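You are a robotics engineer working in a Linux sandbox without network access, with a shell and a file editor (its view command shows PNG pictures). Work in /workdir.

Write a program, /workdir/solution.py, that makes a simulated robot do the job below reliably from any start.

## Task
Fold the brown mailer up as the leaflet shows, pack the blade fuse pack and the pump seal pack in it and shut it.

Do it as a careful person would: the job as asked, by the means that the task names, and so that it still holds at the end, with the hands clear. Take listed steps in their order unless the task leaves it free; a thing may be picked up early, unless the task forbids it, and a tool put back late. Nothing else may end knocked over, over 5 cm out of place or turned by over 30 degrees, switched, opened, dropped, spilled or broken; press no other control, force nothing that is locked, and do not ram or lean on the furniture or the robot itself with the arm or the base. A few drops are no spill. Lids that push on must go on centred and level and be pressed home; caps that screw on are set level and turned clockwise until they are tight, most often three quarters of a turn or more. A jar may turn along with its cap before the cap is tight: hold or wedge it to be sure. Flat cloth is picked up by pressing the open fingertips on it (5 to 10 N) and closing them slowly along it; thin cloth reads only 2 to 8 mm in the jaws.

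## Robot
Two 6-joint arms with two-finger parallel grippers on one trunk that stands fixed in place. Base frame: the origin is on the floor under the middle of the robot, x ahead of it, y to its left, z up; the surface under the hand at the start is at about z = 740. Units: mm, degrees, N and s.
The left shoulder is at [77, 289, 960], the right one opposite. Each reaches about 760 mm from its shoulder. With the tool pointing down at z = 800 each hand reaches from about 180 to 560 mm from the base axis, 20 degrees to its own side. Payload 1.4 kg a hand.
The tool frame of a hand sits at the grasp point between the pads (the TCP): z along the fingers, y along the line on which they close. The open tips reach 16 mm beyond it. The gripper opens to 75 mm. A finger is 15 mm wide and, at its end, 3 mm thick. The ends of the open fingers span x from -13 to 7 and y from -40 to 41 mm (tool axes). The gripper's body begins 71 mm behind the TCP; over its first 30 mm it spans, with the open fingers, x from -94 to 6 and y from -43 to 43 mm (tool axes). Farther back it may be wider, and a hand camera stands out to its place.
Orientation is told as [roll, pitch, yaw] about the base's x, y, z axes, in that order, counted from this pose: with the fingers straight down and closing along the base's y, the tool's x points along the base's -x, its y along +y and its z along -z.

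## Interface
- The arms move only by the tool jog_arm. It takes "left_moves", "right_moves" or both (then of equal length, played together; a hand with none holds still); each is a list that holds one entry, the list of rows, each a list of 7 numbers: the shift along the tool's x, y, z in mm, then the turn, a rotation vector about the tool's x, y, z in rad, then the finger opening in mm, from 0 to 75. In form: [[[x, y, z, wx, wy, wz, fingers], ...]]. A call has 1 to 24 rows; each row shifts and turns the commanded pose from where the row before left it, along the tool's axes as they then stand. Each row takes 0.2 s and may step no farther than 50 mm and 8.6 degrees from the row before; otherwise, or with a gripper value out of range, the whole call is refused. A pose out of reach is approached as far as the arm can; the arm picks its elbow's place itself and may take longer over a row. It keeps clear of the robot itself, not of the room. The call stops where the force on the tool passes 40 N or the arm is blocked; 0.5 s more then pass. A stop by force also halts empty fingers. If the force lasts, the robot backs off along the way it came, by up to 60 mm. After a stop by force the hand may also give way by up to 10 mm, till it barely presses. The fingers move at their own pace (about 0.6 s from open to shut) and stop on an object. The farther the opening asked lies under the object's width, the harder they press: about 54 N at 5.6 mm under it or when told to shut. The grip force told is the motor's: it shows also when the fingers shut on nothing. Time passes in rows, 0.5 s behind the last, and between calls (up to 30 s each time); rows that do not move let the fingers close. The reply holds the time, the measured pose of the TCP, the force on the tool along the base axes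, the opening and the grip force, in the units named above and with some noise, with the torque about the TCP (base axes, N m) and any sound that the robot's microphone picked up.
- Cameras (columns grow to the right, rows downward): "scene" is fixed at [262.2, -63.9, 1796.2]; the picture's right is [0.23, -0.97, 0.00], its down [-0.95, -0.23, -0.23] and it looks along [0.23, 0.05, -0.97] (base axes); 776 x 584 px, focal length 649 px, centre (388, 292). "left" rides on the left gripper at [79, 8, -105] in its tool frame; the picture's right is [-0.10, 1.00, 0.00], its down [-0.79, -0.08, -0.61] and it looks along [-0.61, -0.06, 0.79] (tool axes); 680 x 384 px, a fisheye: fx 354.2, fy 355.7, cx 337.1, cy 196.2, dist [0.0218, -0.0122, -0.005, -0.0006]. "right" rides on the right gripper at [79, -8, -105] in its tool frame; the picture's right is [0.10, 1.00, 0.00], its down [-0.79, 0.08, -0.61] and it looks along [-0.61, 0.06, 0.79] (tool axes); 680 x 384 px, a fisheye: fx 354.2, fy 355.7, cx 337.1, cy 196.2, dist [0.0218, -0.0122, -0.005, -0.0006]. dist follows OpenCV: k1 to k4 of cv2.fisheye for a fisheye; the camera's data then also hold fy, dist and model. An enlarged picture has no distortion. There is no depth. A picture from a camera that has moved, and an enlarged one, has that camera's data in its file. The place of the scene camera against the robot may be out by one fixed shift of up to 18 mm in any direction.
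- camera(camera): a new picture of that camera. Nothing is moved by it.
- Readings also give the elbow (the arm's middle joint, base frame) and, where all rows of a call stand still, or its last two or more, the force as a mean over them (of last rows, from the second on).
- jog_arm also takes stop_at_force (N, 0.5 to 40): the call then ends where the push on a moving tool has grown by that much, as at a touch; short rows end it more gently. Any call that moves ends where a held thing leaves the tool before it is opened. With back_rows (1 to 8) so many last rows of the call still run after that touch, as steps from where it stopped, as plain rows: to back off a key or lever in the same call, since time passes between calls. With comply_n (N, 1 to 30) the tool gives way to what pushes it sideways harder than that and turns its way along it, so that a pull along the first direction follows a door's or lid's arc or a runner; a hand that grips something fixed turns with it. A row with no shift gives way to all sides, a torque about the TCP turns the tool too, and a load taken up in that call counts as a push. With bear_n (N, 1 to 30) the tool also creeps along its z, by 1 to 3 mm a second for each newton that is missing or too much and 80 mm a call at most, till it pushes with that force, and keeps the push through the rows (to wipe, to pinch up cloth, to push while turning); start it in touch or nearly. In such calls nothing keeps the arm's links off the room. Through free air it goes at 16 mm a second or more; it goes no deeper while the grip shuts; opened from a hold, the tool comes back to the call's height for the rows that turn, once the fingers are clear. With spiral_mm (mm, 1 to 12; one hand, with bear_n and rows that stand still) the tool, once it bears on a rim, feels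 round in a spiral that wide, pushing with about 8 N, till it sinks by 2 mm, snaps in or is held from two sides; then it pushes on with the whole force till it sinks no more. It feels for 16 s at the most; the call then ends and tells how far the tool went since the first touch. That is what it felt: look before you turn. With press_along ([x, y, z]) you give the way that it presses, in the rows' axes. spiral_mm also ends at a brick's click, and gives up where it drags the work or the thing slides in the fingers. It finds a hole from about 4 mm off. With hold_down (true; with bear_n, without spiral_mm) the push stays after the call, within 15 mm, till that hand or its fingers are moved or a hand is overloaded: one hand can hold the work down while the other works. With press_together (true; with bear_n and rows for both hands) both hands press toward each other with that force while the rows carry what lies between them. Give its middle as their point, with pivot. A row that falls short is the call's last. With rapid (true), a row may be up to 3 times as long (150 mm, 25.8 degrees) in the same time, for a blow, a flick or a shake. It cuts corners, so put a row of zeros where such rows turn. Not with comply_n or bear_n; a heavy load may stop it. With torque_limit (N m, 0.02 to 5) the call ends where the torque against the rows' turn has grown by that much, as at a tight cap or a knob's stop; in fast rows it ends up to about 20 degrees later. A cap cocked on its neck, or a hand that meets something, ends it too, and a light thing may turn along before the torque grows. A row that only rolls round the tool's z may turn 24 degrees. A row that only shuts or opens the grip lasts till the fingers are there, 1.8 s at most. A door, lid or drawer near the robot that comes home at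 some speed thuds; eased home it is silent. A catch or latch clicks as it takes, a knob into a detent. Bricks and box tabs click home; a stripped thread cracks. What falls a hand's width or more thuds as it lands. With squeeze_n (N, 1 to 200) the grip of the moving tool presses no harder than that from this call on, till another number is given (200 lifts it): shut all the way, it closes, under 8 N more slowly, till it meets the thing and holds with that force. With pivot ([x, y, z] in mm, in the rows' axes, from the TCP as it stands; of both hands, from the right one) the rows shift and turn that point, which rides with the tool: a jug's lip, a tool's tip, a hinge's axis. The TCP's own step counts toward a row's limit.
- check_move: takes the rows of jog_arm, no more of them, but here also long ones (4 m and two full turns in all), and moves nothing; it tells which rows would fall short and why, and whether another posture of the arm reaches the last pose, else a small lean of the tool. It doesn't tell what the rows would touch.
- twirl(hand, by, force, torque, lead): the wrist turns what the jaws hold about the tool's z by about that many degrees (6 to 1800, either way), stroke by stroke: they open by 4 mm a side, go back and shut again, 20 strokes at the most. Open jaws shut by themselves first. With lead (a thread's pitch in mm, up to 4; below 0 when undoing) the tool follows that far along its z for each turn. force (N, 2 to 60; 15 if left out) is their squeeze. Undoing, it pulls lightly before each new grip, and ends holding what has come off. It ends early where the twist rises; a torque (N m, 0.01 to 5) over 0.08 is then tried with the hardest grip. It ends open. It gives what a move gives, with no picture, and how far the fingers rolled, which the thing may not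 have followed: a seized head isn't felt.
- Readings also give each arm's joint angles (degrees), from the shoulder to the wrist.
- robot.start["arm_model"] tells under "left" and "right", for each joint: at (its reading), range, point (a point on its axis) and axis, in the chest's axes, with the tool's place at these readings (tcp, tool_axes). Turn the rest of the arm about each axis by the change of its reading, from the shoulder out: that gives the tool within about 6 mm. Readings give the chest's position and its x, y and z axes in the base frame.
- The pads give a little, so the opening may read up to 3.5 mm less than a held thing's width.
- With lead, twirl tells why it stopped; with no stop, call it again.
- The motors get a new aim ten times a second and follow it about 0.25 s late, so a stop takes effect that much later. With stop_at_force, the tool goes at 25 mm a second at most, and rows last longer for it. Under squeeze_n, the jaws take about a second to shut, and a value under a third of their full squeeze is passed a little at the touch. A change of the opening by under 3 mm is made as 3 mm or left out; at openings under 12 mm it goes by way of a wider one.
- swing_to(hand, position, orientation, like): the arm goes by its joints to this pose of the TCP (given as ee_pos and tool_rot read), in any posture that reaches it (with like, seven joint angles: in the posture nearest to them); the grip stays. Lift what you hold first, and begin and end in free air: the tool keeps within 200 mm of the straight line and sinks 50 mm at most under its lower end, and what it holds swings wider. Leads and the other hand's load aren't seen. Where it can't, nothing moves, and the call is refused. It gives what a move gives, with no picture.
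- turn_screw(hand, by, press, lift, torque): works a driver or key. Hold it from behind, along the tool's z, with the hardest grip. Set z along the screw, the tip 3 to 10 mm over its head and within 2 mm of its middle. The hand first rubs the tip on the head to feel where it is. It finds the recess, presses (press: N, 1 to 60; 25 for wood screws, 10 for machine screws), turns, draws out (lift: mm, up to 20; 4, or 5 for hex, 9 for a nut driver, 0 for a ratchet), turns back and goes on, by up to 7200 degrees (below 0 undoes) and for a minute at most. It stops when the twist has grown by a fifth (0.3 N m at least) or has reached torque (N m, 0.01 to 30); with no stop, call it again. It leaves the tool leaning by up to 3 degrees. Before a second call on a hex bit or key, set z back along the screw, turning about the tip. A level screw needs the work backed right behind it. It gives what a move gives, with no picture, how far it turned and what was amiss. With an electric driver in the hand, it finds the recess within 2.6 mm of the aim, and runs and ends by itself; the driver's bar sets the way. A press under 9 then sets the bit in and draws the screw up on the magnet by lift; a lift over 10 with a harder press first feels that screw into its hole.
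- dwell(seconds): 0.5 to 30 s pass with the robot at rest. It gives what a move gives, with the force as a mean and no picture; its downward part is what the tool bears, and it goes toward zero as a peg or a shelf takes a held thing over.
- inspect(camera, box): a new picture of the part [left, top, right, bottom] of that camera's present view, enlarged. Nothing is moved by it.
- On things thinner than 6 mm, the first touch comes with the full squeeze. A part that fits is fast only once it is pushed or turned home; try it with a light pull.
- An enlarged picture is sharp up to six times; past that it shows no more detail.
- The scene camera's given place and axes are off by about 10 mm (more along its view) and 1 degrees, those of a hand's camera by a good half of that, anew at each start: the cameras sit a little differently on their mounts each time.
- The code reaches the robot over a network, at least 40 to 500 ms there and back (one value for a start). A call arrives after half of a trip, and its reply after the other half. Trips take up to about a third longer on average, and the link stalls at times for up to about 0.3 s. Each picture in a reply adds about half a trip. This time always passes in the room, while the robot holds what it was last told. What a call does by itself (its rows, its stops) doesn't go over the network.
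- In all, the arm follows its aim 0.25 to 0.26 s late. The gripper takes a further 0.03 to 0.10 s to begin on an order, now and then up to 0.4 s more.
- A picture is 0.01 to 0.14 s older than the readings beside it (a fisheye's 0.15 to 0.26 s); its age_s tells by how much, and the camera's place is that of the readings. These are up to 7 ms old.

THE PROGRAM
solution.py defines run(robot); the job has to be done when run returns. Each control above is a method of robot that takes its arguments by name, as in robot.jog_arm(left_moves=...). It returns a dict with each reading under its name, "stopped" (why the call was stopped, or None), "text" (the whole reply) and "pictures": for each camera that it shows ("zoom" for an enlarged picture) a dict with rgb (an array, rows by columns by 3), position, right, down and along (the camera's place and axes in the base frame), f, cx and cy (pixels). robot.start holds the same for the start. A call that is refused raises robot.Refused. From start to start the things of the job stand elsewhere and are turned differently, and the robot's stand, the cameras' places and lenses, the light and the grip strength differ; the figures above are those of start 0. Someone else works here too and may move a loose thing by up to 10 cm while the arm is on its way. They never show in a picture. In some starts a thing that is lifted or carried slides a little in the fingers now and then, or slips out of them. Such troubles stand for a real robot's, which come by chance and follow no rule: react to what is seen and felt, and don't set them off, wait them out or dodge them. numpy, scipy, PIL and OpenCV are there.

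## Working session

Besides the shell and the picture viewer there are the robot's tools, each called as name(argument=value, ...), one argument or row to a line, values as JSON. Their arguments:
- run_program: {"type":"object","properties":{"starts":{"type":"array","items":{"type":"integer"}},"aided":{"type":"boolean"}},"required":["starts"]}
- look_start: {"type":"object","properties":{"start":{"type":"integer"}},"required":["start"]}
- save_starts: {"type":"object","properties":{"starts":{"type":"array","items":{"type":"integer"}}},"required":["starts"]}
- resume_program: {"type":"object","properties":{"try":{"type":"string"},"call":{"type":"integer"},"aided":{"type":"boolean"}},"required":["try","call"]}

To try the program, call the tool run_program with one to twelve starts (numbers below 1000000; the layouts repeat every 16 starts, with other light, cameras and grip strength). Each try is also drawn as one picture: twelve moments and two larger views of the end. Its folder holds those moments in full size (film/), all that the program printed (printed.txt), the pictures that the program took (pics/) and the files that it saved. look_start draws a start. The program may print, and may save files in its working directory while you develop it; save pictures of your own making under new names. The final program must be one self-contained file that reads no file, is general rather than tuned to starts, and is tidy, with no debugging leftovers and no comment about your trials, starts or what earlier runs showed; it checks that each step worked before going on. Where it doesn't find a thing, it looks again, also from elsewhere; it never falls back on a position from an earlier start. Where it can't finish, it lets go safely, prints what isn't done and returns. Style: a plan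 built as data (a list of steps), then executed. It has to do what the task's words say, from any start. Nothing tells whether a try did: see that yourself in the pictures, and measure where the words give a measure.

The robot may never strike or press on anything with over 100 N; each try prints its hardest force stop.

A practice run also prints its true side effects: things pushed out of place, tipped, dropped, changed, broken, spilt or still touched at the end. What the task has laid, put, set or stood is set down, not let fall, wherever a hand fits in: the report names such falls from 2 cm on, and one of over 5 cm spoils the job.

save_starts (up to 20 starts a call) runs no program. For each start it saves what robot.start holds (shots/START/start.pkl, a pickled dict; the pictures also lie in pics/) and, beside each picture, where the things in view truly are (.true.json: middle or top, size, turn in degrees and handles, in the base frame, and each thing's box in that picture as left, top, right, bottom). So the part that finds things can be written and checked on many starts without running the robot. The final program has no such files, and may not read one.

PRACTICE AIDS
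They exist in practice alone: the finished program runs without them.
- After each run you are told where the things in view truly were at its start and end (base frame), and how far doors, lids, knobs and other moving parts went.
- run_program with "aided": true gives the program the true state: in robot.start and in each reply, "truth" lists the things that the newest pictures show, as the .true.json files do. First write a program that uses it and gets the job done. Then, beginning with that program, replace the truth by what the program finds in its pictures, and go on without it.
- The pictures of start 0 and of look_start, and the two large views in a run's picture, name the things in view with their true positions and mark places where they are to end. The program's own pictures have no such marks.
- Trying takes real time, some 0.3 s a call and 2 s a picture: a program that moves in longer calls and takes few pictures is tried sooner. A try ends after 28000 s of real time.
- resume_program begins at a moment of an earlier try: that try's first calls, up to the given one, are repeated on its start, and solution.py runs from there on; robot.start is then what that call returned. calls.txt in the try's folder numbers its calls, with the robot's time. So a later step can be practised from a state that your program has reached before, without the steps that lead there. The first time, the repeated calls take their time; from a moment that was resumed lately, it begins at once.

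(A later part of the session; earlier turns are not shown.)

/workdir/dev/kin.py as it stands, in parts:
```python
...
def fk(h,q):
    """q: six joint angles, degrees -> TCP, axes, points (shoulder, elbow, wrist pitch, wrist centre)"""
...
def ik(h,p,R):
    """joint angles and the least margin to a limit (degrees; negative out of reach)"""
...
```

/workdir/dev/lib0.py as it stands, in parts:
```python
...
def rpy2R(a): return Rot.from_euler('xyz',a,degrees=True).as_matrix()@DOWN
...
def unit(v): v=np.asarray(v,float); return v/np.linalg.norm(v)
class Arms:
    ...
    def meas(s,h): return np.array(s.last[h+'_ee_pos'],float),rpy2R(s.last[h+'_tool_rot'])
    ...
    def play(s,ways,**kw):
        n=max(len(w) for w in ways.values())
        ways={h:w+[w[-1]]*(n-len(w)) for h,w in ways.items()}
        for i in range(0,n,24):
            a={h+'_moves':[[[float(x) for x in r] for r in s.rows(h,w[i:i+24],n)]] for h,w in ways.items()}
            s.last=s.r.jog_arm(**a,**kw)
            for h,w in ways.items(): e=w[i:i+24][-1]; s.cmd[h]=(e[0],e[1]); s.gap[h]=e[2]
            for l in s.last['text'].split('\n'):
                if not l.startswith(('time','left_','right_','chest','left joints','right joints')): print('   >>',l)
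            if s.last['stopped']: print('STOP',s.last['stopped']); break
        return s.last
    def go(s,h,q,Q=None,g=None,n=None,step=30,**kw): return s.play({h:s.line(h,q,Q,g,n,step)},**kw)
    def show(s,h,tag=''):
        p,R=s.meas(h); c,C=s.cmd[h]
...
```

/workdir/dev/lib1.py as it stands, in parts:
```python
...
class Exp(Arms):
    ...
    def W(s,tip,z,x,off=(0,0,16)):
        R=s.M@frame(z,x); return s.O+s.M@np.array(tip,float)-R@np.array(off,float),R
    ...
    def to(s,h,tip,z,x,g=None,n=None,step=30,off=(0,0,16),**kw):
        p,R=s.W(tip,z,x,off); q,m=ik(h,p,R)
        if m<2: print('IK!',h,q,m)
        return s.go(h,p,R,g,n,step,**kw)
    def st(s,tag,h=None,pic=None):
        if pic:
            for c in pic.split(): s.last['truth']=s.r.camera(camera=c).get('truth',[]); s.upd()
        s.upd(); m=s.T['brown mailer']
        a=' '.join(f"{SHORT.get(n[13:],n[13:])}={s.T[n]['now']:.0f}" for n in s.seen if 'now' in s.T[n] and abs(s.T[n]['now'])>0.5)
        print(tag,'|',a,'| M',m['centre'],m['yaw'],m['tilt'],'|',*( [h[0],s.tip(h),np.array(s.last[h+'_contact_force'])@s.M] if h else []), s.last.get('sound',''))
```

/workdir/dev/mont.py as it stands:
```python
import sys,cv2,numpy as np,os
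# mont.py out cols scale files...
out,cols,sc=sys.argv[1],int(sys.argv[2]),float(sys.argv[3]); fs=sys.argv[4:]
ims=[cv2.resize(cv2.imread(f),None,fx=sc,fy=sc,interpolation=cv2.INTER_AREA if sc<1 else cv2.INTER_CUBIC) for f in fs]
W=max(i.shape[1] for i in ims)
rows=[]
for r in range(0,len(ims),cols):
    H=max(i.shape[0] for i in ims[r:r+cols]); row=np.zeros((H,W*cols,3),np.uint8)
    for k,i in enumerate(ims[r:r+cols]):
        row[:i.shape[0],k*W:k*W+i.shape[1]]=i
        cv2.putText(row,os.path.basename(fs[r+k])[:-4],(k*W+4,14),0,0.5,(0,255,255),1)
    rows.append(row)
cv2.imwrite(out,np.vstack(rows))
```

run_program(
  starts=[8],
  aided=true,
)

```text
start 8: the program ran to its end; ended at 50 s after 29 calls; force stops 1, the hardest at 40 N; side effects: spares box is still touched; picture: runs/007_start8/film.png
truly, at the start (base frame, mm): brown mailer middle [468.0, 72.0, 741.0], turned -58.0 degrees; blade fuse pack middle [467.0, 336.0, 749.0], turned 96.0 degrees; brown mailer inside top [472.0, 74.0, 743.0], turned -58.0 degrees; pump seal pack middle [496.0, -270.0, 749.0], turned -55.0 degrees; brown mailer left outer wall middle [400.0, 183.0, 741.0], turned to -0.0 degrees (shut 90.0, open 0.0); brown mailer left front ear middle [332.0, 129.0, 741.0], turned to -0.0 degrees (shut 90.0, open 0.0); brown mailer left wall top middle [382.0, 213.0, 741.0], turned to 0.0 degrees (shut 90.0, open 0.0); brown mailer left inner wall middle [364.0, 242.0, 741.0], turned to 0.0 degrees (shut 90.0, open 0.0); brown mailer left back ear middle [479.0, 220.0, 741.0], turned to 0.0 degrees (shut 90.0, open 0.0); brown mailer front wall middle [394.0, 26.0, 741.0], turned to 0.0 degrees (shut 90.0, open 0.0); brown mailer back wall middle [543.0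, 119.0, 741.0], turned to -0.0 degrees (shut 90.0, open 0.0); brown mailer left lid wing middle [559.0, 258.0, 741.0], turned to 0.0 degrees (shut 90.0, open 0.0); brown mailer right front ear middle [457.0, -75.0, 741.0], turned to -0.0 degrees (shut 90.0, open 0.0); brown mailer lid middle [617.0, 164.0, 741.0], turned to -0.0 degrees (shut 90.0, open 0.0); brown mailer right outer wall middle [536.0, -38.0, 741.0], turned to -0.0 degrees (shut 90.0, open 0.0); brown mailer right back ear middle [605.0, 16.0, 741.0], turned to 0.0 degrees (shut 90.0, open 0.0)
truly, at the end (base frame, mm): brown mailer middle [473.0, 68.0, 741.0], turned -58.0 degrees; blade fuse pack middle [467.0, 336.0, 749.0], turned 96.0 degrees; brown mailer inside top [476.0, 70.0, 743.0], turned -58.0 degrees; pump seal pack middle [496.0, -270.0, 749.0], turned -55.0 degrees; brown mailer left outer wall middle [405.0, 179.0, 742.0], turned to 0.0 degrees (shut 90.0, open 0.0); brown mailer left back ear middle [484.0, 216.0, 742.0], turned to 0.0 degrees (shut 90.0, open 0.0); brown mailer front wall middle [398.0, 22.0, 741.0], turned to -0.0 degrees (shut 90.0, open 0.0); brown mailer back wall middle [548.0, 114.0, 741.0], turned to -0.0 degrees (shut 90.0, open 0.0); brown mailer left wall top middle [386.0, 208.0, 742.0], turned to -0.0 degrees (shut 90.0, open 0.0); brown mailer right front ear middle [462.0, -80.0, 742.0], turned to 0.0 degrees (shut 90.0, open 0.0); brown mailer left front ear middle [336.0, 125.0, 742.0], turned to 0.0 degrees (shut 90.0, open 0.0); brown mailer left inner wall middle [368.0, 237.0, 742.0], turned to -0.0 degrees (shut 90.0, open 0.0); brown mailer left lid wing middle [564.0, 254.0, 742.0], turned to 0.0 degrees (shut 90.0, open 0.0); brown mailer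 lid middle [621.0, 160.0, 741.0], turned to 0.0 degrees (shut 90.0, open 0.0); brown mailer right outer wall middle [541.0, -43.0, 741.0], turned to -0.0 degrees (shut 90.0, open 0.0); brown mailer right wall top middle [560.0, -72.0, 741.0], turned to 0.0 degrees (shut 90.0, open 0.0)
truly, parts that move: brown mailer left outer wall turns from 90 (shut) to 0 (open) degrees: -0 at the start, -0 to -0 on the way, 0 at the end; brown mailer left front ear turns from 90 (shut) to 0 (open) degrees: -0 at the start, -0 to -0 on the way, 0 at the end; brown mailer left wall top turns from 90 (shut) to 0 (open) degrees: 0 at the start, 0 to 0 on the way, -0 at the end; brown mailer left inner wall turns from 90 (shut) to 0 (open) degrees: 0 at the start, 0 to 0 on the way, -0 at the end; brown mailer left back ear turns from 90 (shut) to 0 (open) degrees: 0 at the start, 0 to 0 on the way, 0 at the end; brown mailer front wall turns from 90 (shut) to 0 (open) degrees: 0 at the start, 0 to 0 on the way, -0 at the end; brown mailer back wall turns from 90 (shut) to 0 (open) degrees: -0 at the start, -0 to -0 on the way, -0 at the end; brown mailer left lid wing turns from 90 (shut) to 0 (open) degrees: 0 at the start, 0 to 0 on the way, 0 at the end
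[473.0, 68.0, 742.0] -58.0 0 | r [  50.3 -130.3   10.9] [ 0.8 -2.4  1.5] 
   >> stops so far: 1, the hardest at 40 N
v-116 |  | M [473.0, 68.0, 742.0] -58.0 0 | r [  49.  -118.5   15.6] [ 1.4 -2.3  2.1] 
   >> stops so far: 1, the hardest at 40 N
v-110 |  | M [473.0, 68.0, 742.0] -58.0 0 | r [  49.2 -114.2   15.2] [ 0.3 -2.5  2.3] 
   >> stops so far: 1, the hardest at 40 N
v-104 |  | M [473.0, 68.0, 742.0] -58.0 0 | r [  49.5 -107.1   14.5] [-0.3 -2.   2.8] 
   >> stops so far: 1, the hardest at 40 N
v-98 |  | M [473.0, 68.0, 742.0] -58.0 0 | r [ 49.8 -99.9  15.9] [ 0.1 -2.2  2.7] 
in |  | M [473.0, 68.0, 742.0] -58.0 0 | r [ 49.8 -99.9  15.9] [ 0.1 -2.2  2.7] 
   >> stops so far: 1, the hardest at 40 N
a10 |  | M [473.0, 68.0, 742.0] -58.0 0 | r [  50.7 -105.7   19.6] [-0.   1.9 -3.5] 
   >> stops so far: 1, the hardest at 40 N
a20 |  | M [473.0, 68.0, 742.0] -58.0 0 | r [  51.1 -104.9   28.3] [-1.1  1.4 -2.2] 
   >> stops so far: 1, the hardest at 40 N
a35 |  | M [473.0, 68.0, 742.0] -58.0 0 | r [  51.9 -106.5   34.2] [-0.4  0.3 -3.5] 
   >> stops so far: 1, the hardest at 40 N
a50 |  | M [473.0, 68.0, 742.0] -58.0 0 | r [ 51.6 -96.5  43.3] [-0.9 -1.3 -2.7] 
   >> stops so far: 1, the hardest at 40 N
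a70 |  | M [473.0, 68.0, 742.0] -58.0 0 | r [ 52.4 -82.6  50.2] [-0.6  0.2 -2.7] 
in |  | M [473.0, 68.0, 742.0] -58.0 0 | r [ 52.4 -82.6  50.2] [-0.6  0.2 -2.7] 
   >> stops so far: 1, the hardest at 40 N
push-50 |  | M [473.0, 68.0, 742.0] -58.0 0 | r [ 49.6 -55.2  67.6] [ 1.  -3.3  1.3] 
   >> stops so far: 1, the hardest at 40 N
rel |  | M [473.0, 68.0, 742.0] -58.0 0 | r [  52.2 -129.6   46.6] [ 0.   2.7 -2.1] 
rel5 |  | M [473.0, 68.0, 742.0] -58.0 0 | r [  51.9 -128.7   48.5] [-0.4  3.8 -3. ] 
   >> stops so far: 1, the hardest at 40 N
push-30 |  | M [473.0, 68.0, 742.0] -58.0 0 | r [ 51.8 -34.8  68.7] [ 0.2 -3.8  1.9] 
   >> stops so far: 1, the hardest at 40 N
rel |  | M [473.0, 68.0, 742.0] -58.0 0 | r [  50.2 -131.    45.6] [ 0.2  2.4 -3. ] 
rel5 |  | M [473.0, 68.0, 742.0] -58.0 0 | r [  50.3 -129.8   47.3] [-0.5  2.  -2.4] 
   >> stops so far: 1, the hardest at 40 N
push-10 |  | M [473.0, 68.0, 741.0] -58.0 0 | r [ 50.4 -15.8  69.3] [ 0.6 -3.2  2.1] 
   >> stops so far: 1, the hardest at 40 N
rel |  | M [473.0, 68.0, 741.0] -58.0 0 | r [  51.8 -130.4   45.8] [-0.6  3.8 -2.8] 
rel5 |  | M [473.0, 68.0, 741.0] -58.0 0 | r [  51.3 -129.4   47.8] [ 0.4  2.8 -2.6] 
end |  | M [473.0, 68.0, 741.0] -58.0 0 | r [  51.3 -129.4   47.8] [ 0.4  2.8 -2.6]
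```

```bash
cd /workdir; head -12 runs/007_start8/printed.txt; python3 dev/mont.py /tmp/a.png 2 1 $(ls runs/007_start8/pics/*.png | tail -6 | head -4)
```

```text
hold |  | M [471.0, 70.0, 741.0] -58.0 0 | l [-54.6  22.5   3.6] [-3.  -0.1  8.1] 
   >> stops so far: 1, the hardest at 40 N
   >> stopped in row 5 (right hand): the force on the tool passed its limit at 40 N (the readings are from after the stop); the commanded pose is now the measured one
STOP stopped in row 5 (right hand): the force on the tool passed its limit at 40 N (the readings are from after the stop); the commanded pose is now the measured one
down |  | M [473.0, 68.0, 741.0] -58.0 0 | r [  50.9 -137.1   11. ] [ 0.1 -1.   0.1] 
   >> stops so far: 1, the hardest at 40 N
v-122 |  | M [473.0, 68.0, 742.0] -58.0 0 | r [  50.3 -130.3   10.9] [ 0.8 -2.4  1.5] 
   >> stops so far: 1, the hardest at 40 N
v-116 |  | M [473.0, 68.0, 742.0] -58.0 0 | r [  49.  -118.5   15.6] [ 1.4 -2.3  2.1] 
   >> stops so far: 1, the hardest at 40 N
v-110 |  | M [473.0, 68.0, 742.0] -58.0 0 | r [  49.2 -114.2   15.2] [ 0.3 -2.5  2.3] 
   >> stops so far: 1, the hardest at 40 N
```

View /tmp/a.png

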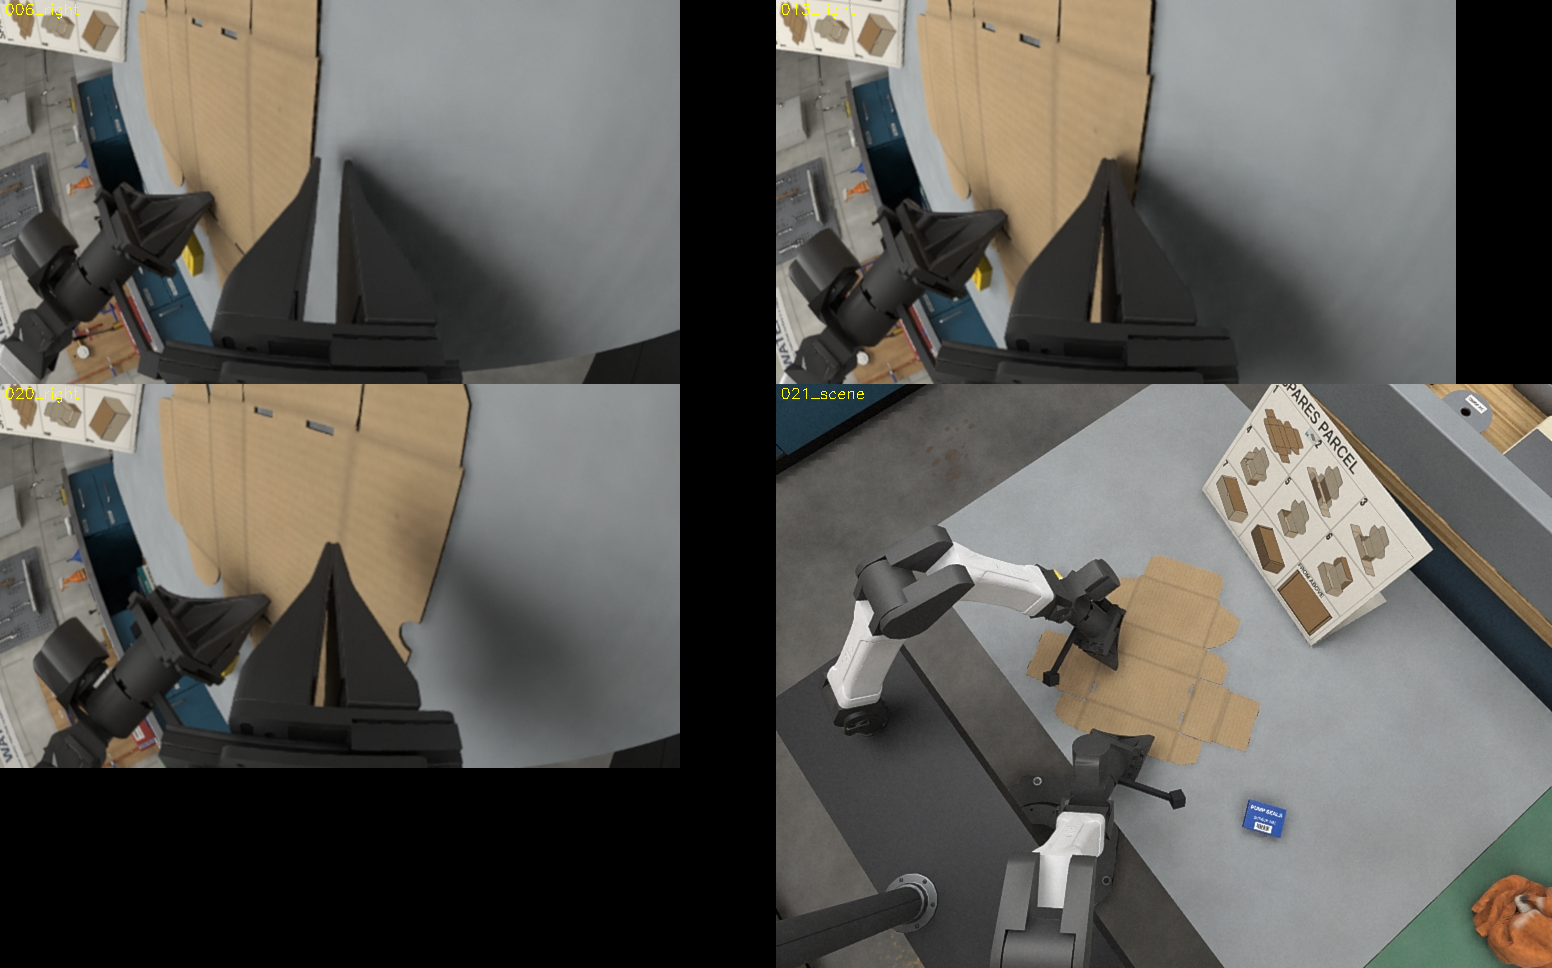

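```bash
cd /workdir; cat > /tmp/t.py <<'E'
import json,glob,numpy as np,collections
np.set_printoptions(precision=1,suppress=True)
D=collections.defaultdict(list)
for s in range(16):
    T={}
    for f in glob.glob(f'shots/{s}/pics/*.true.json'):
        for t in json.load(open(f))['things']: T[t['name']]=t
    m=T['brown mailer'];a=np.radians(m['yaw']);R=np.array([[np.cos(a),-np.sin(a),0],[np.sin(a),np.cos(a),0],[0,0,1]]);O=np.array([*m['centre'][:2],740])
    for n,t in T.items():
        if 'pivot' in t: D[n].append(np.r_[(t['pivot']-O)@R,(t['centre']-O)@R,(np.array(t.get('handles',[O]))[0]-O)@R])
for n,v in sorted(D.items()): print(n,len(v),np.mean(v,0))
import cv2
im=cv2.imread('/tmp/blank.png')
E
python3 /tmp/t.py
cat > /tmp/t2.py <<'E'
import cv2,json,glob,numpy as np
from scipy.optimize import least_squares
fs=sorted(glob.glob('runs/003_start1/pics/*zoom.png'))
yaw=np.radians(-92+90); c=np.array([437,-188,743.])
S=4;U,V=np.meshgrid(np.arange(-260*S,260*S)/S,np.arange(-150*S,310*S)/S)
ex=np.array([np.cos(yaw),np.sin(yaw),0]);ey=np.array([-np.sin(yaw),np.cos(yaw),0])
P=c+V[...,None]*ex-U[...,None]*ey
acc=np.zeros(U.shape+(3,),'f');w=np.zeros(U.shape+(1,),'f')
for f in fs[9:]:
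    j=json.load(open(f[:-3]+'json'));d=P-j['position'];z=d@j['along']
    x=(d@j['right']/z*j['f']+j['cx']).astype(np.float32);y=(d@j['down']/z*j['f']+j['cy']).astype(np.float32)
    im=cv2.imread(f).astype(np.float32)
    acc+=cv2.remap(im,x,y,cv2.INTER_LINEAR);w+=cv2.remap(np.ones(im.shape[:2],np.float32),x,y,cv2.INTER_LINEAR)[...,None]
im=(acc/np.maximum(w,1e-3)).astype(np.uint8)
ch=(im[...,2].astype('f')-im[...,0])/(im.sum(2)+1.)
m=(cv2.GaussianBlur(ch.astype('f'),(0,0),1.0)>0.11).astype(np.uint8)
cs,h=cv2.findContours(m,cv2.RETR_CCOMP,cv2.CHAIN_APPROX_NONE)
cs=sorted(cs,key=cv2.contourArea)[::-1]
mm=lambda k:k[:,0]/S+[-260,-150]
slots=[mm(k) for k in cs[1:] if 80*16<cv2.contourArea(k)<160*16]
sc=np.array([(k.min(0)+k.max(0))/2 for k in slots]);print(sc,[k.max(0)-k.min(0) for k in slots])
o=sc.mean(0);rt=sc[sc[:,0]>0].mean(0)-sc[sc[:,0]<0].mean(0);a=np.arctan2(rt[1],rt[0]);R=np.array([[np.cos(a),-np.sin(a)],[np.sin(a),np.cos(a)]])
print((sc-o)@R)
print(np.round((mm(cv2.approxPolyDP(cs[0],2.5,True))-o)@R,1).tolist())
E
python3 /tmp/t2.py
```

```text
brown mailer back wall 15 [-0.1 56.5  1.  -0.1 88.2  1.   0.   0.   0. ]
brown mailer front wall 16 [ -0.1 -56.4   1.   -0.1 -87.5   1.    0.    0.    0. ]
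brown mailer left back ear 10 [ -95.    89.     1.  -119.9   87.1    1.  -139.3   83.3    1. ]
brown mailer left front ear 15 [ -94.9  -88.7    1.  -119.9  -86.5    1.  -139.4  -82.5    1. ]
brown mailer left inner wall 12 [-168.1   -0.     1.  -199.1    0.     1.  -222.4    0.     1. ]
brown mailer left lid wing 2 [ -86.6  173.2    1.  -110.1  175.2    1.  -132.6  186.6    1. ]
brown mailer left outer wall 16 [ -98.3    0.1    1.  -130.     0.3    1.     0.     0.     0. ]
brown mailer left wall top 12 [-161.3   -0.1    1.  -164.8    0.2    1.     0.     0.     0. ]
brown mailer lid 5 [  0.5 119.6   1.    0.5 174.8   1.    0.    0.    0. ]
brown mailer right back ear 15 [ 95.1  88.9   1.  120.   86.7   1.  139.4  82.9   1. ]
brown mailer right front ear 15 [ 94.9 -88.7   1.  119.9 -86.5   1.  139.5 -82.5   1. ]
brown mailer right inner wall 15 [168.1   0.2   1.  199.1   0.2   1.  222.4   0.1   1. ]
brown mailer right lid wing 11 [ 87.  172.9   1.  110.2 175.    1.  132.9 186.5   1. ]
brown mailer right outer wall 16 [ 98.3   0.2   1.  129.9   0.    1.    0.    0.    0. ]
brown mailer right wall top 15 [161.3   0.3   1.  165.    0.1   1.    0.    0.    0. ]
brown mailer tuck flap 2 [  0.7 229.2   1.    1.2 257.1   1.    0.9 277.    1. ]
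[[104.25  -52.   ]
 [105.      7.5  ]
 [-80.625 -49.625]
 [-79.75   10.   ]] [array([ 5. , 23.5]), array([ 5. , 23.5]), array([ 4.75, 23.75]), array([ 5. , 23.5])]
[[ 92.43165924 -29.75235828]
 [ 92.39691421  29.75235828]
 [-92.45858453 -29.81567709]
 [-92.36998892  29.81567709]]
[[230.5, -50.9], [164.3, -54.1], [163.6, -57.8], [162.3, -58.3], [97.3, -57.7], [96.6, -59.0], [97.6, -59.9], [144.3, -59.8], [148.4, -64.3], [148.4, -101.8], [123.3, -116.1], [98.8, -117.7], [95.9, -120.0], [11.6, -120.1], [8.0, -112.9], [5.7, -110.7], [1.0, -109.2], [-6.0, -110.8], [-9.7, -114.9], [-11.9, -120.1], [-96.4, -120.0], [-97.4, -118.3], [-123.2, -116.4], [-148.9, -101.4], [-148.6, -63.9], [-144.4, -59.9], [-97.7, -60.0], [-96.7, -58.5], [-99.5, -57.0], [-104.5, -58.4], [-162.5, -58.4], [-163.7, -57.6], [-164.0, -54.6], [-166.5, -53.9], [-230.6, -51.0], [-231.3, -49.5], [-231.2, -41.0], [-234.0, -38.3], [-234.0, -20.8], [-231.0, -17.8], [-231.0, 18.7], [-233.8, 21.5], [-233.5, 39.0], [-230.8, 41.7], [-230.7, 50.7], [-229.2, 51.3], [-165.4, 53.9], [-163.5, 54.6], [-163.0, 58.1], [-105.5, 58.6], [-100.0, 57.0], [-96.5, 58.3], [-97.3, 59.8], [-143.8, 59.6], [-148.3, 64.8], [-148.3, 100.1], [-147.3, 102.6], [-123.3, 115.9], [-97.0, 117.8], [-94.8, 120.5], [-89.3, 120.6], [-88.3, 121.4], [-89.3, 122.6], [-96.4, 123.5], [-103.9, 126.7], [-113.7, 133.3], [-123.4, 142.9], [-133.0, 155.5], [-141.5, 169.4], [-141.4, 203.2], [-137.9, 205.2], [-88.2, 223.1], [-88.2, 228.4], [-86.5, 229.9], [-82.5, 230.7], [-82.5, 264.7], [-81.1, 271.7], [-75.7, 279.8], [-69.0, 284.1], [-61.7, 285.7], [42.0, 286.1], [64.3, 285.4], [68.8, 284.5], [76.1, 279.8], [81.2, 272.1], [82.8, 265.1], [82.7, 231.1], [88.5, 228.7], [88.8, 223.0], [141.4, 203.9], [141.6, 168.4], [133.0, 154.5], [123.9, 142.9], [113.8, 133.0],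 [104.9, 126.9], [96.9, 123.6], [89.9, 122.7], [88.7, 121.5], [94.9, 120.5], [98.0, 117.6], [123.5, 115.9], [147.9, 102.0], [148.0, 63.5], [144.0, 59.7], [97.3, 59.8], [96.5, 58.6], [99.0, 57.1], [105.3, 58.7], [162.3, 58.4], [163.3, 57.9], [163.6, 54.7], [165.6, 54.0], [230.4, 51.1], [230.8, 41.3], [233.5, 38.9], [233.5, 20.9], [230.8, 18.3], [230.8, -17.4], [233.8, -20.9], [233.8, -38.4], [231.1, -41.2]]
```

```bash
cd /workdir
python3 - <<'E'
s=open('dev/lib0.py').read()
s=s.replace("'right joints')","'right joints','stops so far','stopped in')")
s=s.replace("print('STOP',s.last['stopped']); break","\n                print('STOP',s.last['stopped'])\n                for h in ways: s.cmd[h]=s.meas(h)\n                break")
open('dev/lib0.py','w').write(s)
E
cat > dev/e3.py <<'E'
def run(robot):
    A=Exp(robot)
    zl=[0.5,0,-0.87]; xl=[0,-1,0]
    A.to('left',[-60,20,60],zl,xl,g=0); A.to('left',[-60,20,-15],zl,xl,step=5); A.st('hold','left')
    e=np.radians(42); zr=[0,np.cos(e),-np.sin(e)]; xr=[1,0,0]
    A.to('right',[50,-140,60],zr,xr,g=0); A.to('right',[50,-135,20],zr,xr,step=15);A.to('right',[50,-135,-8],zr,xr,step=3); A.st('down','right','right')
    for v in range(-122,-95,6): A.to('right',[50,v,-8],zr,xr,step=3); A.st(f'v{v}','right')
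    A.st('in','right','right')
    for a in (10,20,35,50,70):
        r=np.radians(a); A.to('right',[50,-56-48*np.cos(r),48*np.sin(r)],zr,xr,step=4); A.st(f'a{a}','right')
    A.st('in','right','right scene')
    for v in (-50,-30,-10):
        A.to('right',[50,v,42],zr,xr,step=8); A.st(f'push{v}','right')
        A.to('right',[50,-120,42],zr,xr,step=12); A.st('rel','right')
        A.last=robot.dwell(seconds=5); A.st('rel5','right')
    A.st('end','right','right scene')
E
cat dev/lib0.py dev/kin.py dev/lib1.py dev/e3.py > solution.py
```

```text
(no output)
```

run_program(
  starts=[8],
  aided=true,
)

```text
start 8: the program ran to its end; ended at 58 s after 30 calls; force stops 1, the hardest at 40 N; side effects: spares box is still touched; picture: runs/008_start8/film.png
truly, at the start (base frame, mm): brown mailer middle [468.0, 72.0, 741.0], turned -58.0 degrees; blade fuse pack middle [467.0, 336.0, 749.0], turned 96.0 degrees; brown mailer inside top [472.0, 74.0, 743.0], turned -58.0 degrees; pump seal pack middle [496.0, -270.0, 749.0], turned -55.0 degrees; brown mailer left outer wall middle [400.0, 183.0, 741.0], turned to -0.0 degrees (shut 90.0, open 0.0); brown mailer left front ear middle [332.0, 129.0, 741.0], turned to -0.0 degrees (shut 90.0, open 0.0); brown mailer left wall top middle [382.0, 213.0, 741.0], turned to 0.0 degrees (shut 90.0, open 0.0); brown mailer left inner wall middle [364.0, 242.0, 741.0], turned to 0.0 degrees (shut 90.0, open 0.0); brown mailer left back ear middle [479.0, 220.0, 741.0], turned to 0.0 degrees (shut 90.0, open 0.0); brown mailer front wall middle [394.0, 26.0, 741.0], turned to 0.0 degrees (shut 90.0, open 0.0); brown mailer back wall middle [543.0, 119.0, 741.0], turned to -0.0 degrees (shut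 90.0, open 0.0); brown mailer left lid wing middle [559.0, 258.0, 741.0], turned to 0.0 degrees (shut 90.0, open 0.0); brown mailer right front ear middle [457.0, -75.0, 741.0], turned to -0.0 degrees (shut 90.0, open 0.0); brown mailer lid middle [617.0, 164.0, 741.0], turned to -0.0 degrees (shut 90.0, open 0.0); brown mailer right outer wall middle [536.0, -38.0, 741.0], turned to -0.0 degrees (shut 90.0, open 0.0); brown mailer right back ear middle [605.0, 16.0, 741.0], turned to 0.0 degrees (shut 90.0, open 0.0)
truly, at the end (base frame, mm): brown mailer middle [488.0, 84.0, 741.0], turned -54.0 degrees; blade fuse pack middle [467.0, 336.0, 749.0], turned 96.0 degrees; brown mailer inside top [491.0, 87.0, 743.0], turned -54.0 degrees; pump seal pack middle [496.0, -270.0, 749.0], turned -55.0 degrees; brown mailer left outer wall middle [412.0, 190.0, 741.0], turned to -0.0 degrees (shut 90.0, open 0.0); brown mailer left back ear middle [488.0, 232.0, 742.0], turned to 0.0 degrees (shut 90.0, open 0.0); brown mailer front wall middle [417.0, 33.0, 741.0], turned to -0.0 degrees (shut 90.0, open 0.0); brown mailer left wall top middle [392.0, 218.0, 741.0], turned to 0.0 degrees (shut 90.0, open 0.0); brown mailer back wall middle [560.0, 136.0, 741.0], turned to -0.0 degrees (shut 90.0, open 0.0); brown mailer left front ear middle [348.0, 131.0, 742.0], turned to 0.0 degrees (shut 90.0, open 0.0); brown mailer right front ear middle [488.0, -64.0, 742.0], turned to 0.0 degrees (shut 90.0, open 0.0); brown mailer left inner wall middle [372.0, 246.0, 742.0], turned to 0.0 degrees (shut 90.0, open 0.0); brown mailer left lid wing middle [565.0, 276.0, 742.0], turned to 0.0 degrees (shut 90.0, open 0.0); brown mailer lid middle [630.0, 186.0, 741.0], turned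 to 0.0 degrees (shut 90.0, open 0.0); brown mailer right outer wall middle [564.0, -21.0, 741.0], turned to -0.0 degrees (shut 90.0, open 0.0); brown mailer right back ear middle [629.0, 38.0, 742.0], turned to 0.0 degrees (shut 90.0, open 0.0)
truly, parts that move: brown mailer left outer wall turns from 90 (shut) to 0 (open) degrees: -0 at the start, -0 to -0 on the way, -0 at the end; brown mailer left front ear turns from 90 (shut) to 0 (open) degrees: -0 at the start, -0 to -0 on the way, 0 at the end; brown mailer left wall top turns from 90 (shut) to 0 (open) degrees: 0 at the start, 0 to 0 on the way, 0 at the end; brown mailer left inner wall turns from 90 (shut) to 0 (open) degrees: 0 at the start, 0 to 0 on the way, 0 at the end; brown mailer left back ear turns from 90 (shut) to 0 (open) degrees: 0 at the start, 0 to 0 on the way, 0 at the end; brown mailer front wall turns from 90 (shut) to 0 (open) degrees: 0 at the start, 0 to 0 on the way, -0 at the end; brown mailer back wall turns from 90 (shut) to 0 (open) degrees: -0 at the start, -0 to -0 on the way, -0 at the end; brown mailer left lid wing turns from 90 (shut) to 0 (open) degrees: 0 at the start, 0 to 0 on the way, 0 at the end
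hold |  | M [470.0, 71.0, 741.0] -58.0 0 | l [-54.5  23.1   3.8] [-2.7 -0.1  7.6] 
down |  | M [470.0, 70.0, 741.0] -58.0 0 | r [  48.9 -133.4    7.5] [ -0.9 -10.3  12.4] 
v-122 |  | M [470.0, 70.0, 741.0] -58.0 0 | r [  47.6 -125.5    7.5] [ -1.4 -18.8  16.1] 
STOP stopped in row 2 (right hand): the force on the tool passed its limit at 40 N (the readings are from after the stop); the commanded pose is now the measured one
v-116 |  | M [471.0, 70.0, 741.0] -58.0 0 | r [  46.2 -117.3   13.3] [-0.3 -0.4 -0.1] 
v-110 |  | M [479.0, 76.0, 742.0] -56.0 0 | r [  50.9 -104.1    8.5] [-0.3 -4.1  6.2] 
v-104 |  | M [484.0, 80.0, 742.0] -55.0 0 | r [ 52.1 -97.2   8.7] [ 0.8 -5.6  7.5] 
v-98 |  | M [488.0, 84.0, 742.0] -54.0 0 | r [ 51.6 -90.6   8.7] [ 1.3 -5.1  6.8] 
in |  | M [488.0, 84.0, 742.0] -54.0 0 | r [ 51.6 -90.6   8.7] [ 1.3 -5.1  6.8] 
a10 |  | M [488.0, 84.0, 742.0] -54.0 0 | r [ 49.7 -96.4   9.6] [-1.3  2.9 -2.6] 
a20 |  | M [488.0, 84.0, 742.0] -54.0 0 | r [  50.3 -101.4    9.7] [-0.8  1.8 -2.8] 
a35 |  | M [488.0, 84.0, 742.0] -54.0 0 | r [  52.7 -105.8   11.9] [-0.2 -0.8 -3.1] 
a50 |  | M [488.0, 84.0, 742.0] -54.0 0 | r [ 52.1 -97.4  19.5] [-0.1  0.3 -3.5] 
a70 |  | M [488.0, 84.0, 742.0] -54.0 0 | r [ 51.  -84.4  26.6] [ 0.3 -0.1 -2.9] 
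in |  | M [488.0, 84.0, 742.0] -54.0 0 | r [ 51.  -84.4  26.6] [ 0.3 -0.1 -2.9] 
push-50 |  | M [488.0, 84.0, 742.0] -54.0 0 | r [ 48.6 -53.1  44.4] [ 0.3 -3.5  1.4] 
rel |  | M [488.0, 84.0, 742.0] -54.0 0 | r [  52.8 -129.1   24.4] [ 0.5  2.9 -2.8] 
rel5 |  | M [488.0, 84.0, 742.0] -54.0 0 | r [  52.1 -127.9   26.3] [-1.3  2.7 -2.8] 
push-30 |  | M [488.0, 84.0, 741.0] -54.0 0 | r [ 50.4 -32.3  43.9] [ 0.5 -3.   2. ] 
rel |  | M [488.0, 84.0, 741.0] -54.0 0 | r [  52.3 -129.4   23.8] [-1.1  2.6 -2.7] 
rel5 |  | M [488.0, 84.0, 741.0] -54.0 0 | r [  51.8 -128.2   25.4] [ 0.2  2.8 -3.1] 
push-10 |  | M [488.0, 84.0, 741.0] -54.0 0 | r [ 47.7 -13.7  45.6] [ 0.7 -3.3  3.1] 
rel |  | M [488.0, 84.0, 741.0] -54.0 0 | r [  52.4 -128.6   25.3] [-0.2  1.8 -3.5] 
rel5 |  | M [488.0, 84.0, 741.0] -54.0 0 | r [  52.1 -127.5   27.1] [ 0.   3.1 -1.7] 
end |  | M [488.0, 84.0, 741.0] -54.0 0 | r [  52.1 -127.5   27.1] [ 0.   3.1 -1.7]
```

```bash
cd /workdir; cat > dev/e4.py <<'E'
def run(robot):
    A=Exp(robot); rng=np.random.default_rng(1); log=[]
    def rec(h,tag,pic=None): log.append(dict(h=h,tag=tag,cmd=A.cmd[h],r={k:v for k,v in A.last.items() if k not in('pictures','truth','text')},pic=pic))
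    for h,o,s in (('left','right',-1),('right','left',1)):
        A.go(o,[260,420*s,960],rpy2R([0,0,0]),g=0)
        k=0
        while k<12:
            z=[-s*rng.uniform(-0.1,1.0),rng.uniform(-0.4,0.8),-1]; a=rng.uniform(-1.7,1.7); x=[s*np.sin(a)*1.0,-np.cos(a),0]
            tip=np.array([s*rng.uniform(20,170),rng.uniform(-70,120),rng.uniform(55,100)])
            p,R=A.W(tip,z,x); q,m=ik(h,p,R)
            if m<12 or fk(h,q)[2][3][0]<240: continue
            k+=1
            A.go(h,p,R,g=(0 if k%4 else 75)); rec(h,'big')
            for j in range(2):
                d=unit(rng.normal(size=3))*18
                A.go(h,p+d,R,step=5); rec(h,'small')
            A.last=robot.dwell(seconds=1.0); rec(h,'dwell',robot.camera(camera=h)['pictures'][h])
    pickle.dump((log,A.T),open('id.pkl','wb'))
E
cat dev/lib0.py dev/kin.py dev/lib1.py dev/e4.py > solution.py
```

```text
(no output)
```

run_program(
  starts=[12,7],
  aided=true,
)

```text
start 12: the program ran to its end; ended at 179 s after 122 calls; force stops 0; side effects: none; picture: runs/009_start12/film.png
truly, at the start (base frame, mm): brown mailer middle [423.0, -52.0, 741.0], turned -79.0 degrees; blade fuse pack middle [403.0, 315.0, 749.0], turned -10.0 degrees; brown mailer inside top [427.0, -51.0, 743.0], turned -79.0 degrees; pump seal pack middle [416.0, -358.0, 749.0], turned -89.0 degrees; brown mailer right front ear middle [360.0, -186.0, 741.0], turned to -0.0 degrees (shut 90.0, open 0.0); brown mailer left front ear middle [316.0, 50.0, 741.0], turned to -0.0 degrees (shut 90.0, open 0.0); brown mailer left wall top middle [393.0, 110.0, 741.0], turned to 0.0 degrees (shut 90.0, open 0.0); brown mailer left outer wall middle [399.0, 76.0, 741.0], turned to -0.0 degrees (shut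 90.0, open 0.0); brown mailer left inner wall middle [386.0, 144.0, 741.0], turned to 0.0 degrees (shut 90.0, open 0.0); brown mailer right outer wall middle [447.0, -180.0, 741.0], turned to -0.0 degrees (shut 90.0, open 0.0); brown mailer right wall top middle [454.0, -214.0, 741.0], turned to 0.0 degrees (shut 90.0, open 0.0); brown mailer front wall middle [337.0, -68.0, 741.0], turned to 0.0 degrees (shut 90.0, open 0.0); brown mailer right inner wall middle [460.0, -248.0, 741.0], turned to 0.0 degrees (shut 90.0, open 0.0); brown mailer left back ear middle [486.0, 82.0, 741.0], turned to 0.0 degrees (shut 90.0, open 0.0); brown mailer right back ear middle [531.0, -154.0, 741.0], turned to 0.0 degrees (shut 90.0, open 0.0); brown mailer back wall middle [510.0, -35.0, 741.0], turned to -0.0 degrees (shut 90.0, open 0.0)
truly, at the end (base frame, mm): brown mailer middle [423.0, -52.0, 741.0], turned -79.0 degrees; blade fuse pack middle [403.0, 315.0, 749.0], turned -10.0 degrees; brown mailer inside top [427.0, -51.0, 743.0], turned -79.0 degrees; pump seal pack middle [416.0, -358.0, 749.0], turned -89.0 degrees; brown mailer right outer wall middle [447.0, -180.0, 741.0], turned to -0.0 degrees (shut 90.0, open 0.0); brown mailer right front ear middle [360.0, -186.0, 741.0], turned to -0.0 degrees (shut 90.0, open 0.0); brown mailer right wall top middle [454.0, -214.0, 741.0], turned to 0.0 degrees (shut 90.0, open 0.0); brown mailer right inner wall middle [460.0, -248.0, 741.0], turned to 0.0 degrees (shut 90.0, open 0.0); brown mailer right back ear middle [531.0, -154.0, 741.0], turned to 0.0 degrees (shut 90.0, open 0.0); brown mailer front wall middle [337.0, -68.0, 741.0], turned to 0.0 degrees (shut 90.0, open 0.0); brown mailer back wall middle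 [510.0, -35.0, 741.0], turned to -0.0 degrees (shut 90.0, open 0.0); brown mailer right lid wing middle [616.0, -128.0, 741.0], turned to 0.0 degrees (shut 90.0, open 0.0); brown mailer left front ear middle [316.0, 50.0, 741.0], turned to -0.0 degrees (shut 90.0, open 0.0); brown mailer lid middle [595.0, -19.0, 741.0], turned to -0.0 degrees (shut 90.0, open 0.0); brown mailer left outer wall middle [399.0, 76.0, 741.0], turned to -0.0 degrees (shut 90.0, open 0.0); brown mailer left back ear middle [486.0, 82.0, 741.0], turned to 0.0 degrees (shut 90.0, open 0.0)
truly, parts that move: brown mailer right front ear turns from 90 (shut) to 0 (open) degrees: -0 at the start, -0 to -0 on the way, -0 at the end; brown mailer left front ear turns from 90 (shut) to 0 (open) degrees: -0 at the start, -0 to -0 on the way, -0 at the end; brown mailer left wall top turns from 90 (shut) to 0 (open) degrees: 0 at the start, 0 to 0 on the way, 0 at the end; brown mailer left outer wall turns from 90 (shut) to 0 (open) degrees: -0 at the start, -0 to -0 on the way, -0 at the end; brown mailer left inner wall turns from 90 (shut) to 0 (open) degrees: 0 at the start, 0 to 0 on the way, 0 at the end; brown mailer right outer wall turns from 90 (shut) to 0 (open) degrees: -0 at the start, -0 to -0 on the way, -0 at the end; brown mailer right wall top turns from 90 (shut) to 0 (open) degrees: 0 at the start, 0 to 0 on the way, 0 at the end; brown mailer front wall turns from 90 (shut) to 0 (open) degrees: 0 at the start, 0 to 0 on the way, 0 at the end

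start 7: the program ran to its end; ended at 173 s after 122 calls; force stops 0; side effects: none; picture: runs/009_start7/film.png
truly, at the start (base frame, mm): brown mailer middle [473.0, -67.0, 741.0], turned -80.0 degrees; blade fuse pack middle [517.0, 267.0, 749.0], turned -96.0 degrees; brown mailer inside top [477.0, -67.0, 743.0], turned -80.0 degrees; pump seal pack middle [526.0, -492.0, 749.0], turned -83.0 degrees; brown mailer left front ear middle [366.0, 35.0, 741.0], turned to -0.0 degrees (shut 90.0, open 0.0); brown mailer right front ear middle [410.0, -201.0, 741.0], turned to -0.0 degrees (shut 90.0, open 0.0); brown mailer front wall middle [387.0, -83.0, 741.0], turned to 0.0 degrees (shut 90.0, open 0.0); brown mailer left wall top middle [444.0, 95.0, 741.0], turned to 0.0 degrees (shut 90.0, open 0.0); brown mailer left outer wall middle [450.0, 60.0, 741.0], turned to -0.0 degrees (shut 90.0, open 0.0); brown mailer left inner wall middle [437.0, 128.0, 741.0], turned to 0.0 degrees (shut 90.0, open 0.0); brown mailer right outer wall middle [497.0, -195.0, 741.0], turned to -0.0 degrees (shut 90.0, open 0.0); brown mailer right wall top middle [503.0, -230.0, 741.0], turned to 0.0 degrees (shut 90.0, open 0.0); brown mailer right inner wall middle [509.0, -263.0, 741.0], turned to 0.0 degrees (shut 90.0, open 0.0); brown mailer left back ear middle [537.0, 66.0, 741.0], turned to 0.0 degrees (shut 90.0, open 0.0); brown mailer right back ear middle [580.0, -170.0, 741.0], turned to 0.0 degrees (shut 90.0, open 0.0); brown mailer back wall middle [560.0, -51.0, 741.0], turned to -0.0 degrees (shut 90.0, open 0.0)
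truly, at the end (base frame, mm): brown mailer middle [473.0, -67.0, 741.0], turned -80.0 degrees; blade fuse pack middle [517.0, 267.0, 749.0], turned -96.0 degrees; brown mailer inside top [477.0, -67.0, 743.0], turned -80.0 degrees; pump seal pack middle [526.0, -492.0, 749.0], turned -83.0 degrees; brown mailer right outer wall middle [497.0, -195.0, 741.0], turned to -0.0 degrees (shut 90.0, open 0.0); brown mailer right front ear middle [410.0, -201.0, 741.0], turned to -0.0 degrees (shut 90.0, open 0.0); brown mailer right wall top middle [503.0, -230.0, 741.0], turned to 0.0 degrees (shut 90.0, open 0.0); brown mailer right inner wall middle [509.0, -263.0, 741.0], turned to 0.0 degrees (shut 90.0, open 0.0); brown mailer right back ear middle [580.0, -170.0, 741.0], turned to 0.0 degrees (shut 90.0, open 0.0); brown mailer front wall middle [387.0, -83.0, 741.0], turned to 0.0 degrees (shut 90.0, open 0.0); brown mailer back wall middle [560.0, -51.0, 741.0], turned to -0.0 degrees (shut 90.0, open 0.0); brown mailer right lid wing middle [665.0, -144.0, 741.0], turned to 0.0 degrees (shut 90.0, open 0.0); brown mailer left front ear middle [366.0, 35.0, 741.0], turned to -0.0 degrees (shut 90.0, open 0.0); brown mailer lid middle [645.0, -36.0, 741.0], turned to -0.0 degrees (shut 90.0, open 0.0); brown mailer left outer wall middle [450.0, 60.0, 741.0], turned to -0.0 degrees (shut 90.0, open 0.0); brown mailer left back ear middle [537.0, 66.0, 741.0], turned to 0.0 degrees (shut 90.0, open 0.0)
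truly, parts that move: brown mailer left front ear turns from 90 (shut) to 0 (open) degrees: -0 at the start, -0 to -0 on the way, -0 at the end; brown mailer right front ear turns from 90 (shut) to 0 (open) degrees: -0 at the start, -0 to -0 on the way, -0 at the end; brown mailer front wall turns from 90 (shut) to 0 (open) degrees: 0 at the start, 0 to 0 on the way, 0 at the end; brown mailer left wall top turns from 90 (shut) to 0 (open) degrees: 0 at the start, 0 to 0 on the way, 0 at the end; brown mailer left outer wall turns from 90 (shut) to 0 (open) degrees: -0 at the start, -0 to -0 on the way, -0 at the end; brown mailer left inner wall turns from 90 (shut) to 0 (open) degrees: 0 at the start, 0 to 0 on the way, 0 at the end; brown mailer right outer wall turns from 90 (shut) to 0 (open) degrees: -0 at the start, -0 to -0 on the way, -0 at the end; brown mailer right wall top turns from 90 (shut) to 0 (open) degrees: 0 at the start, 0 to 0 on the way, 0 at the end
```

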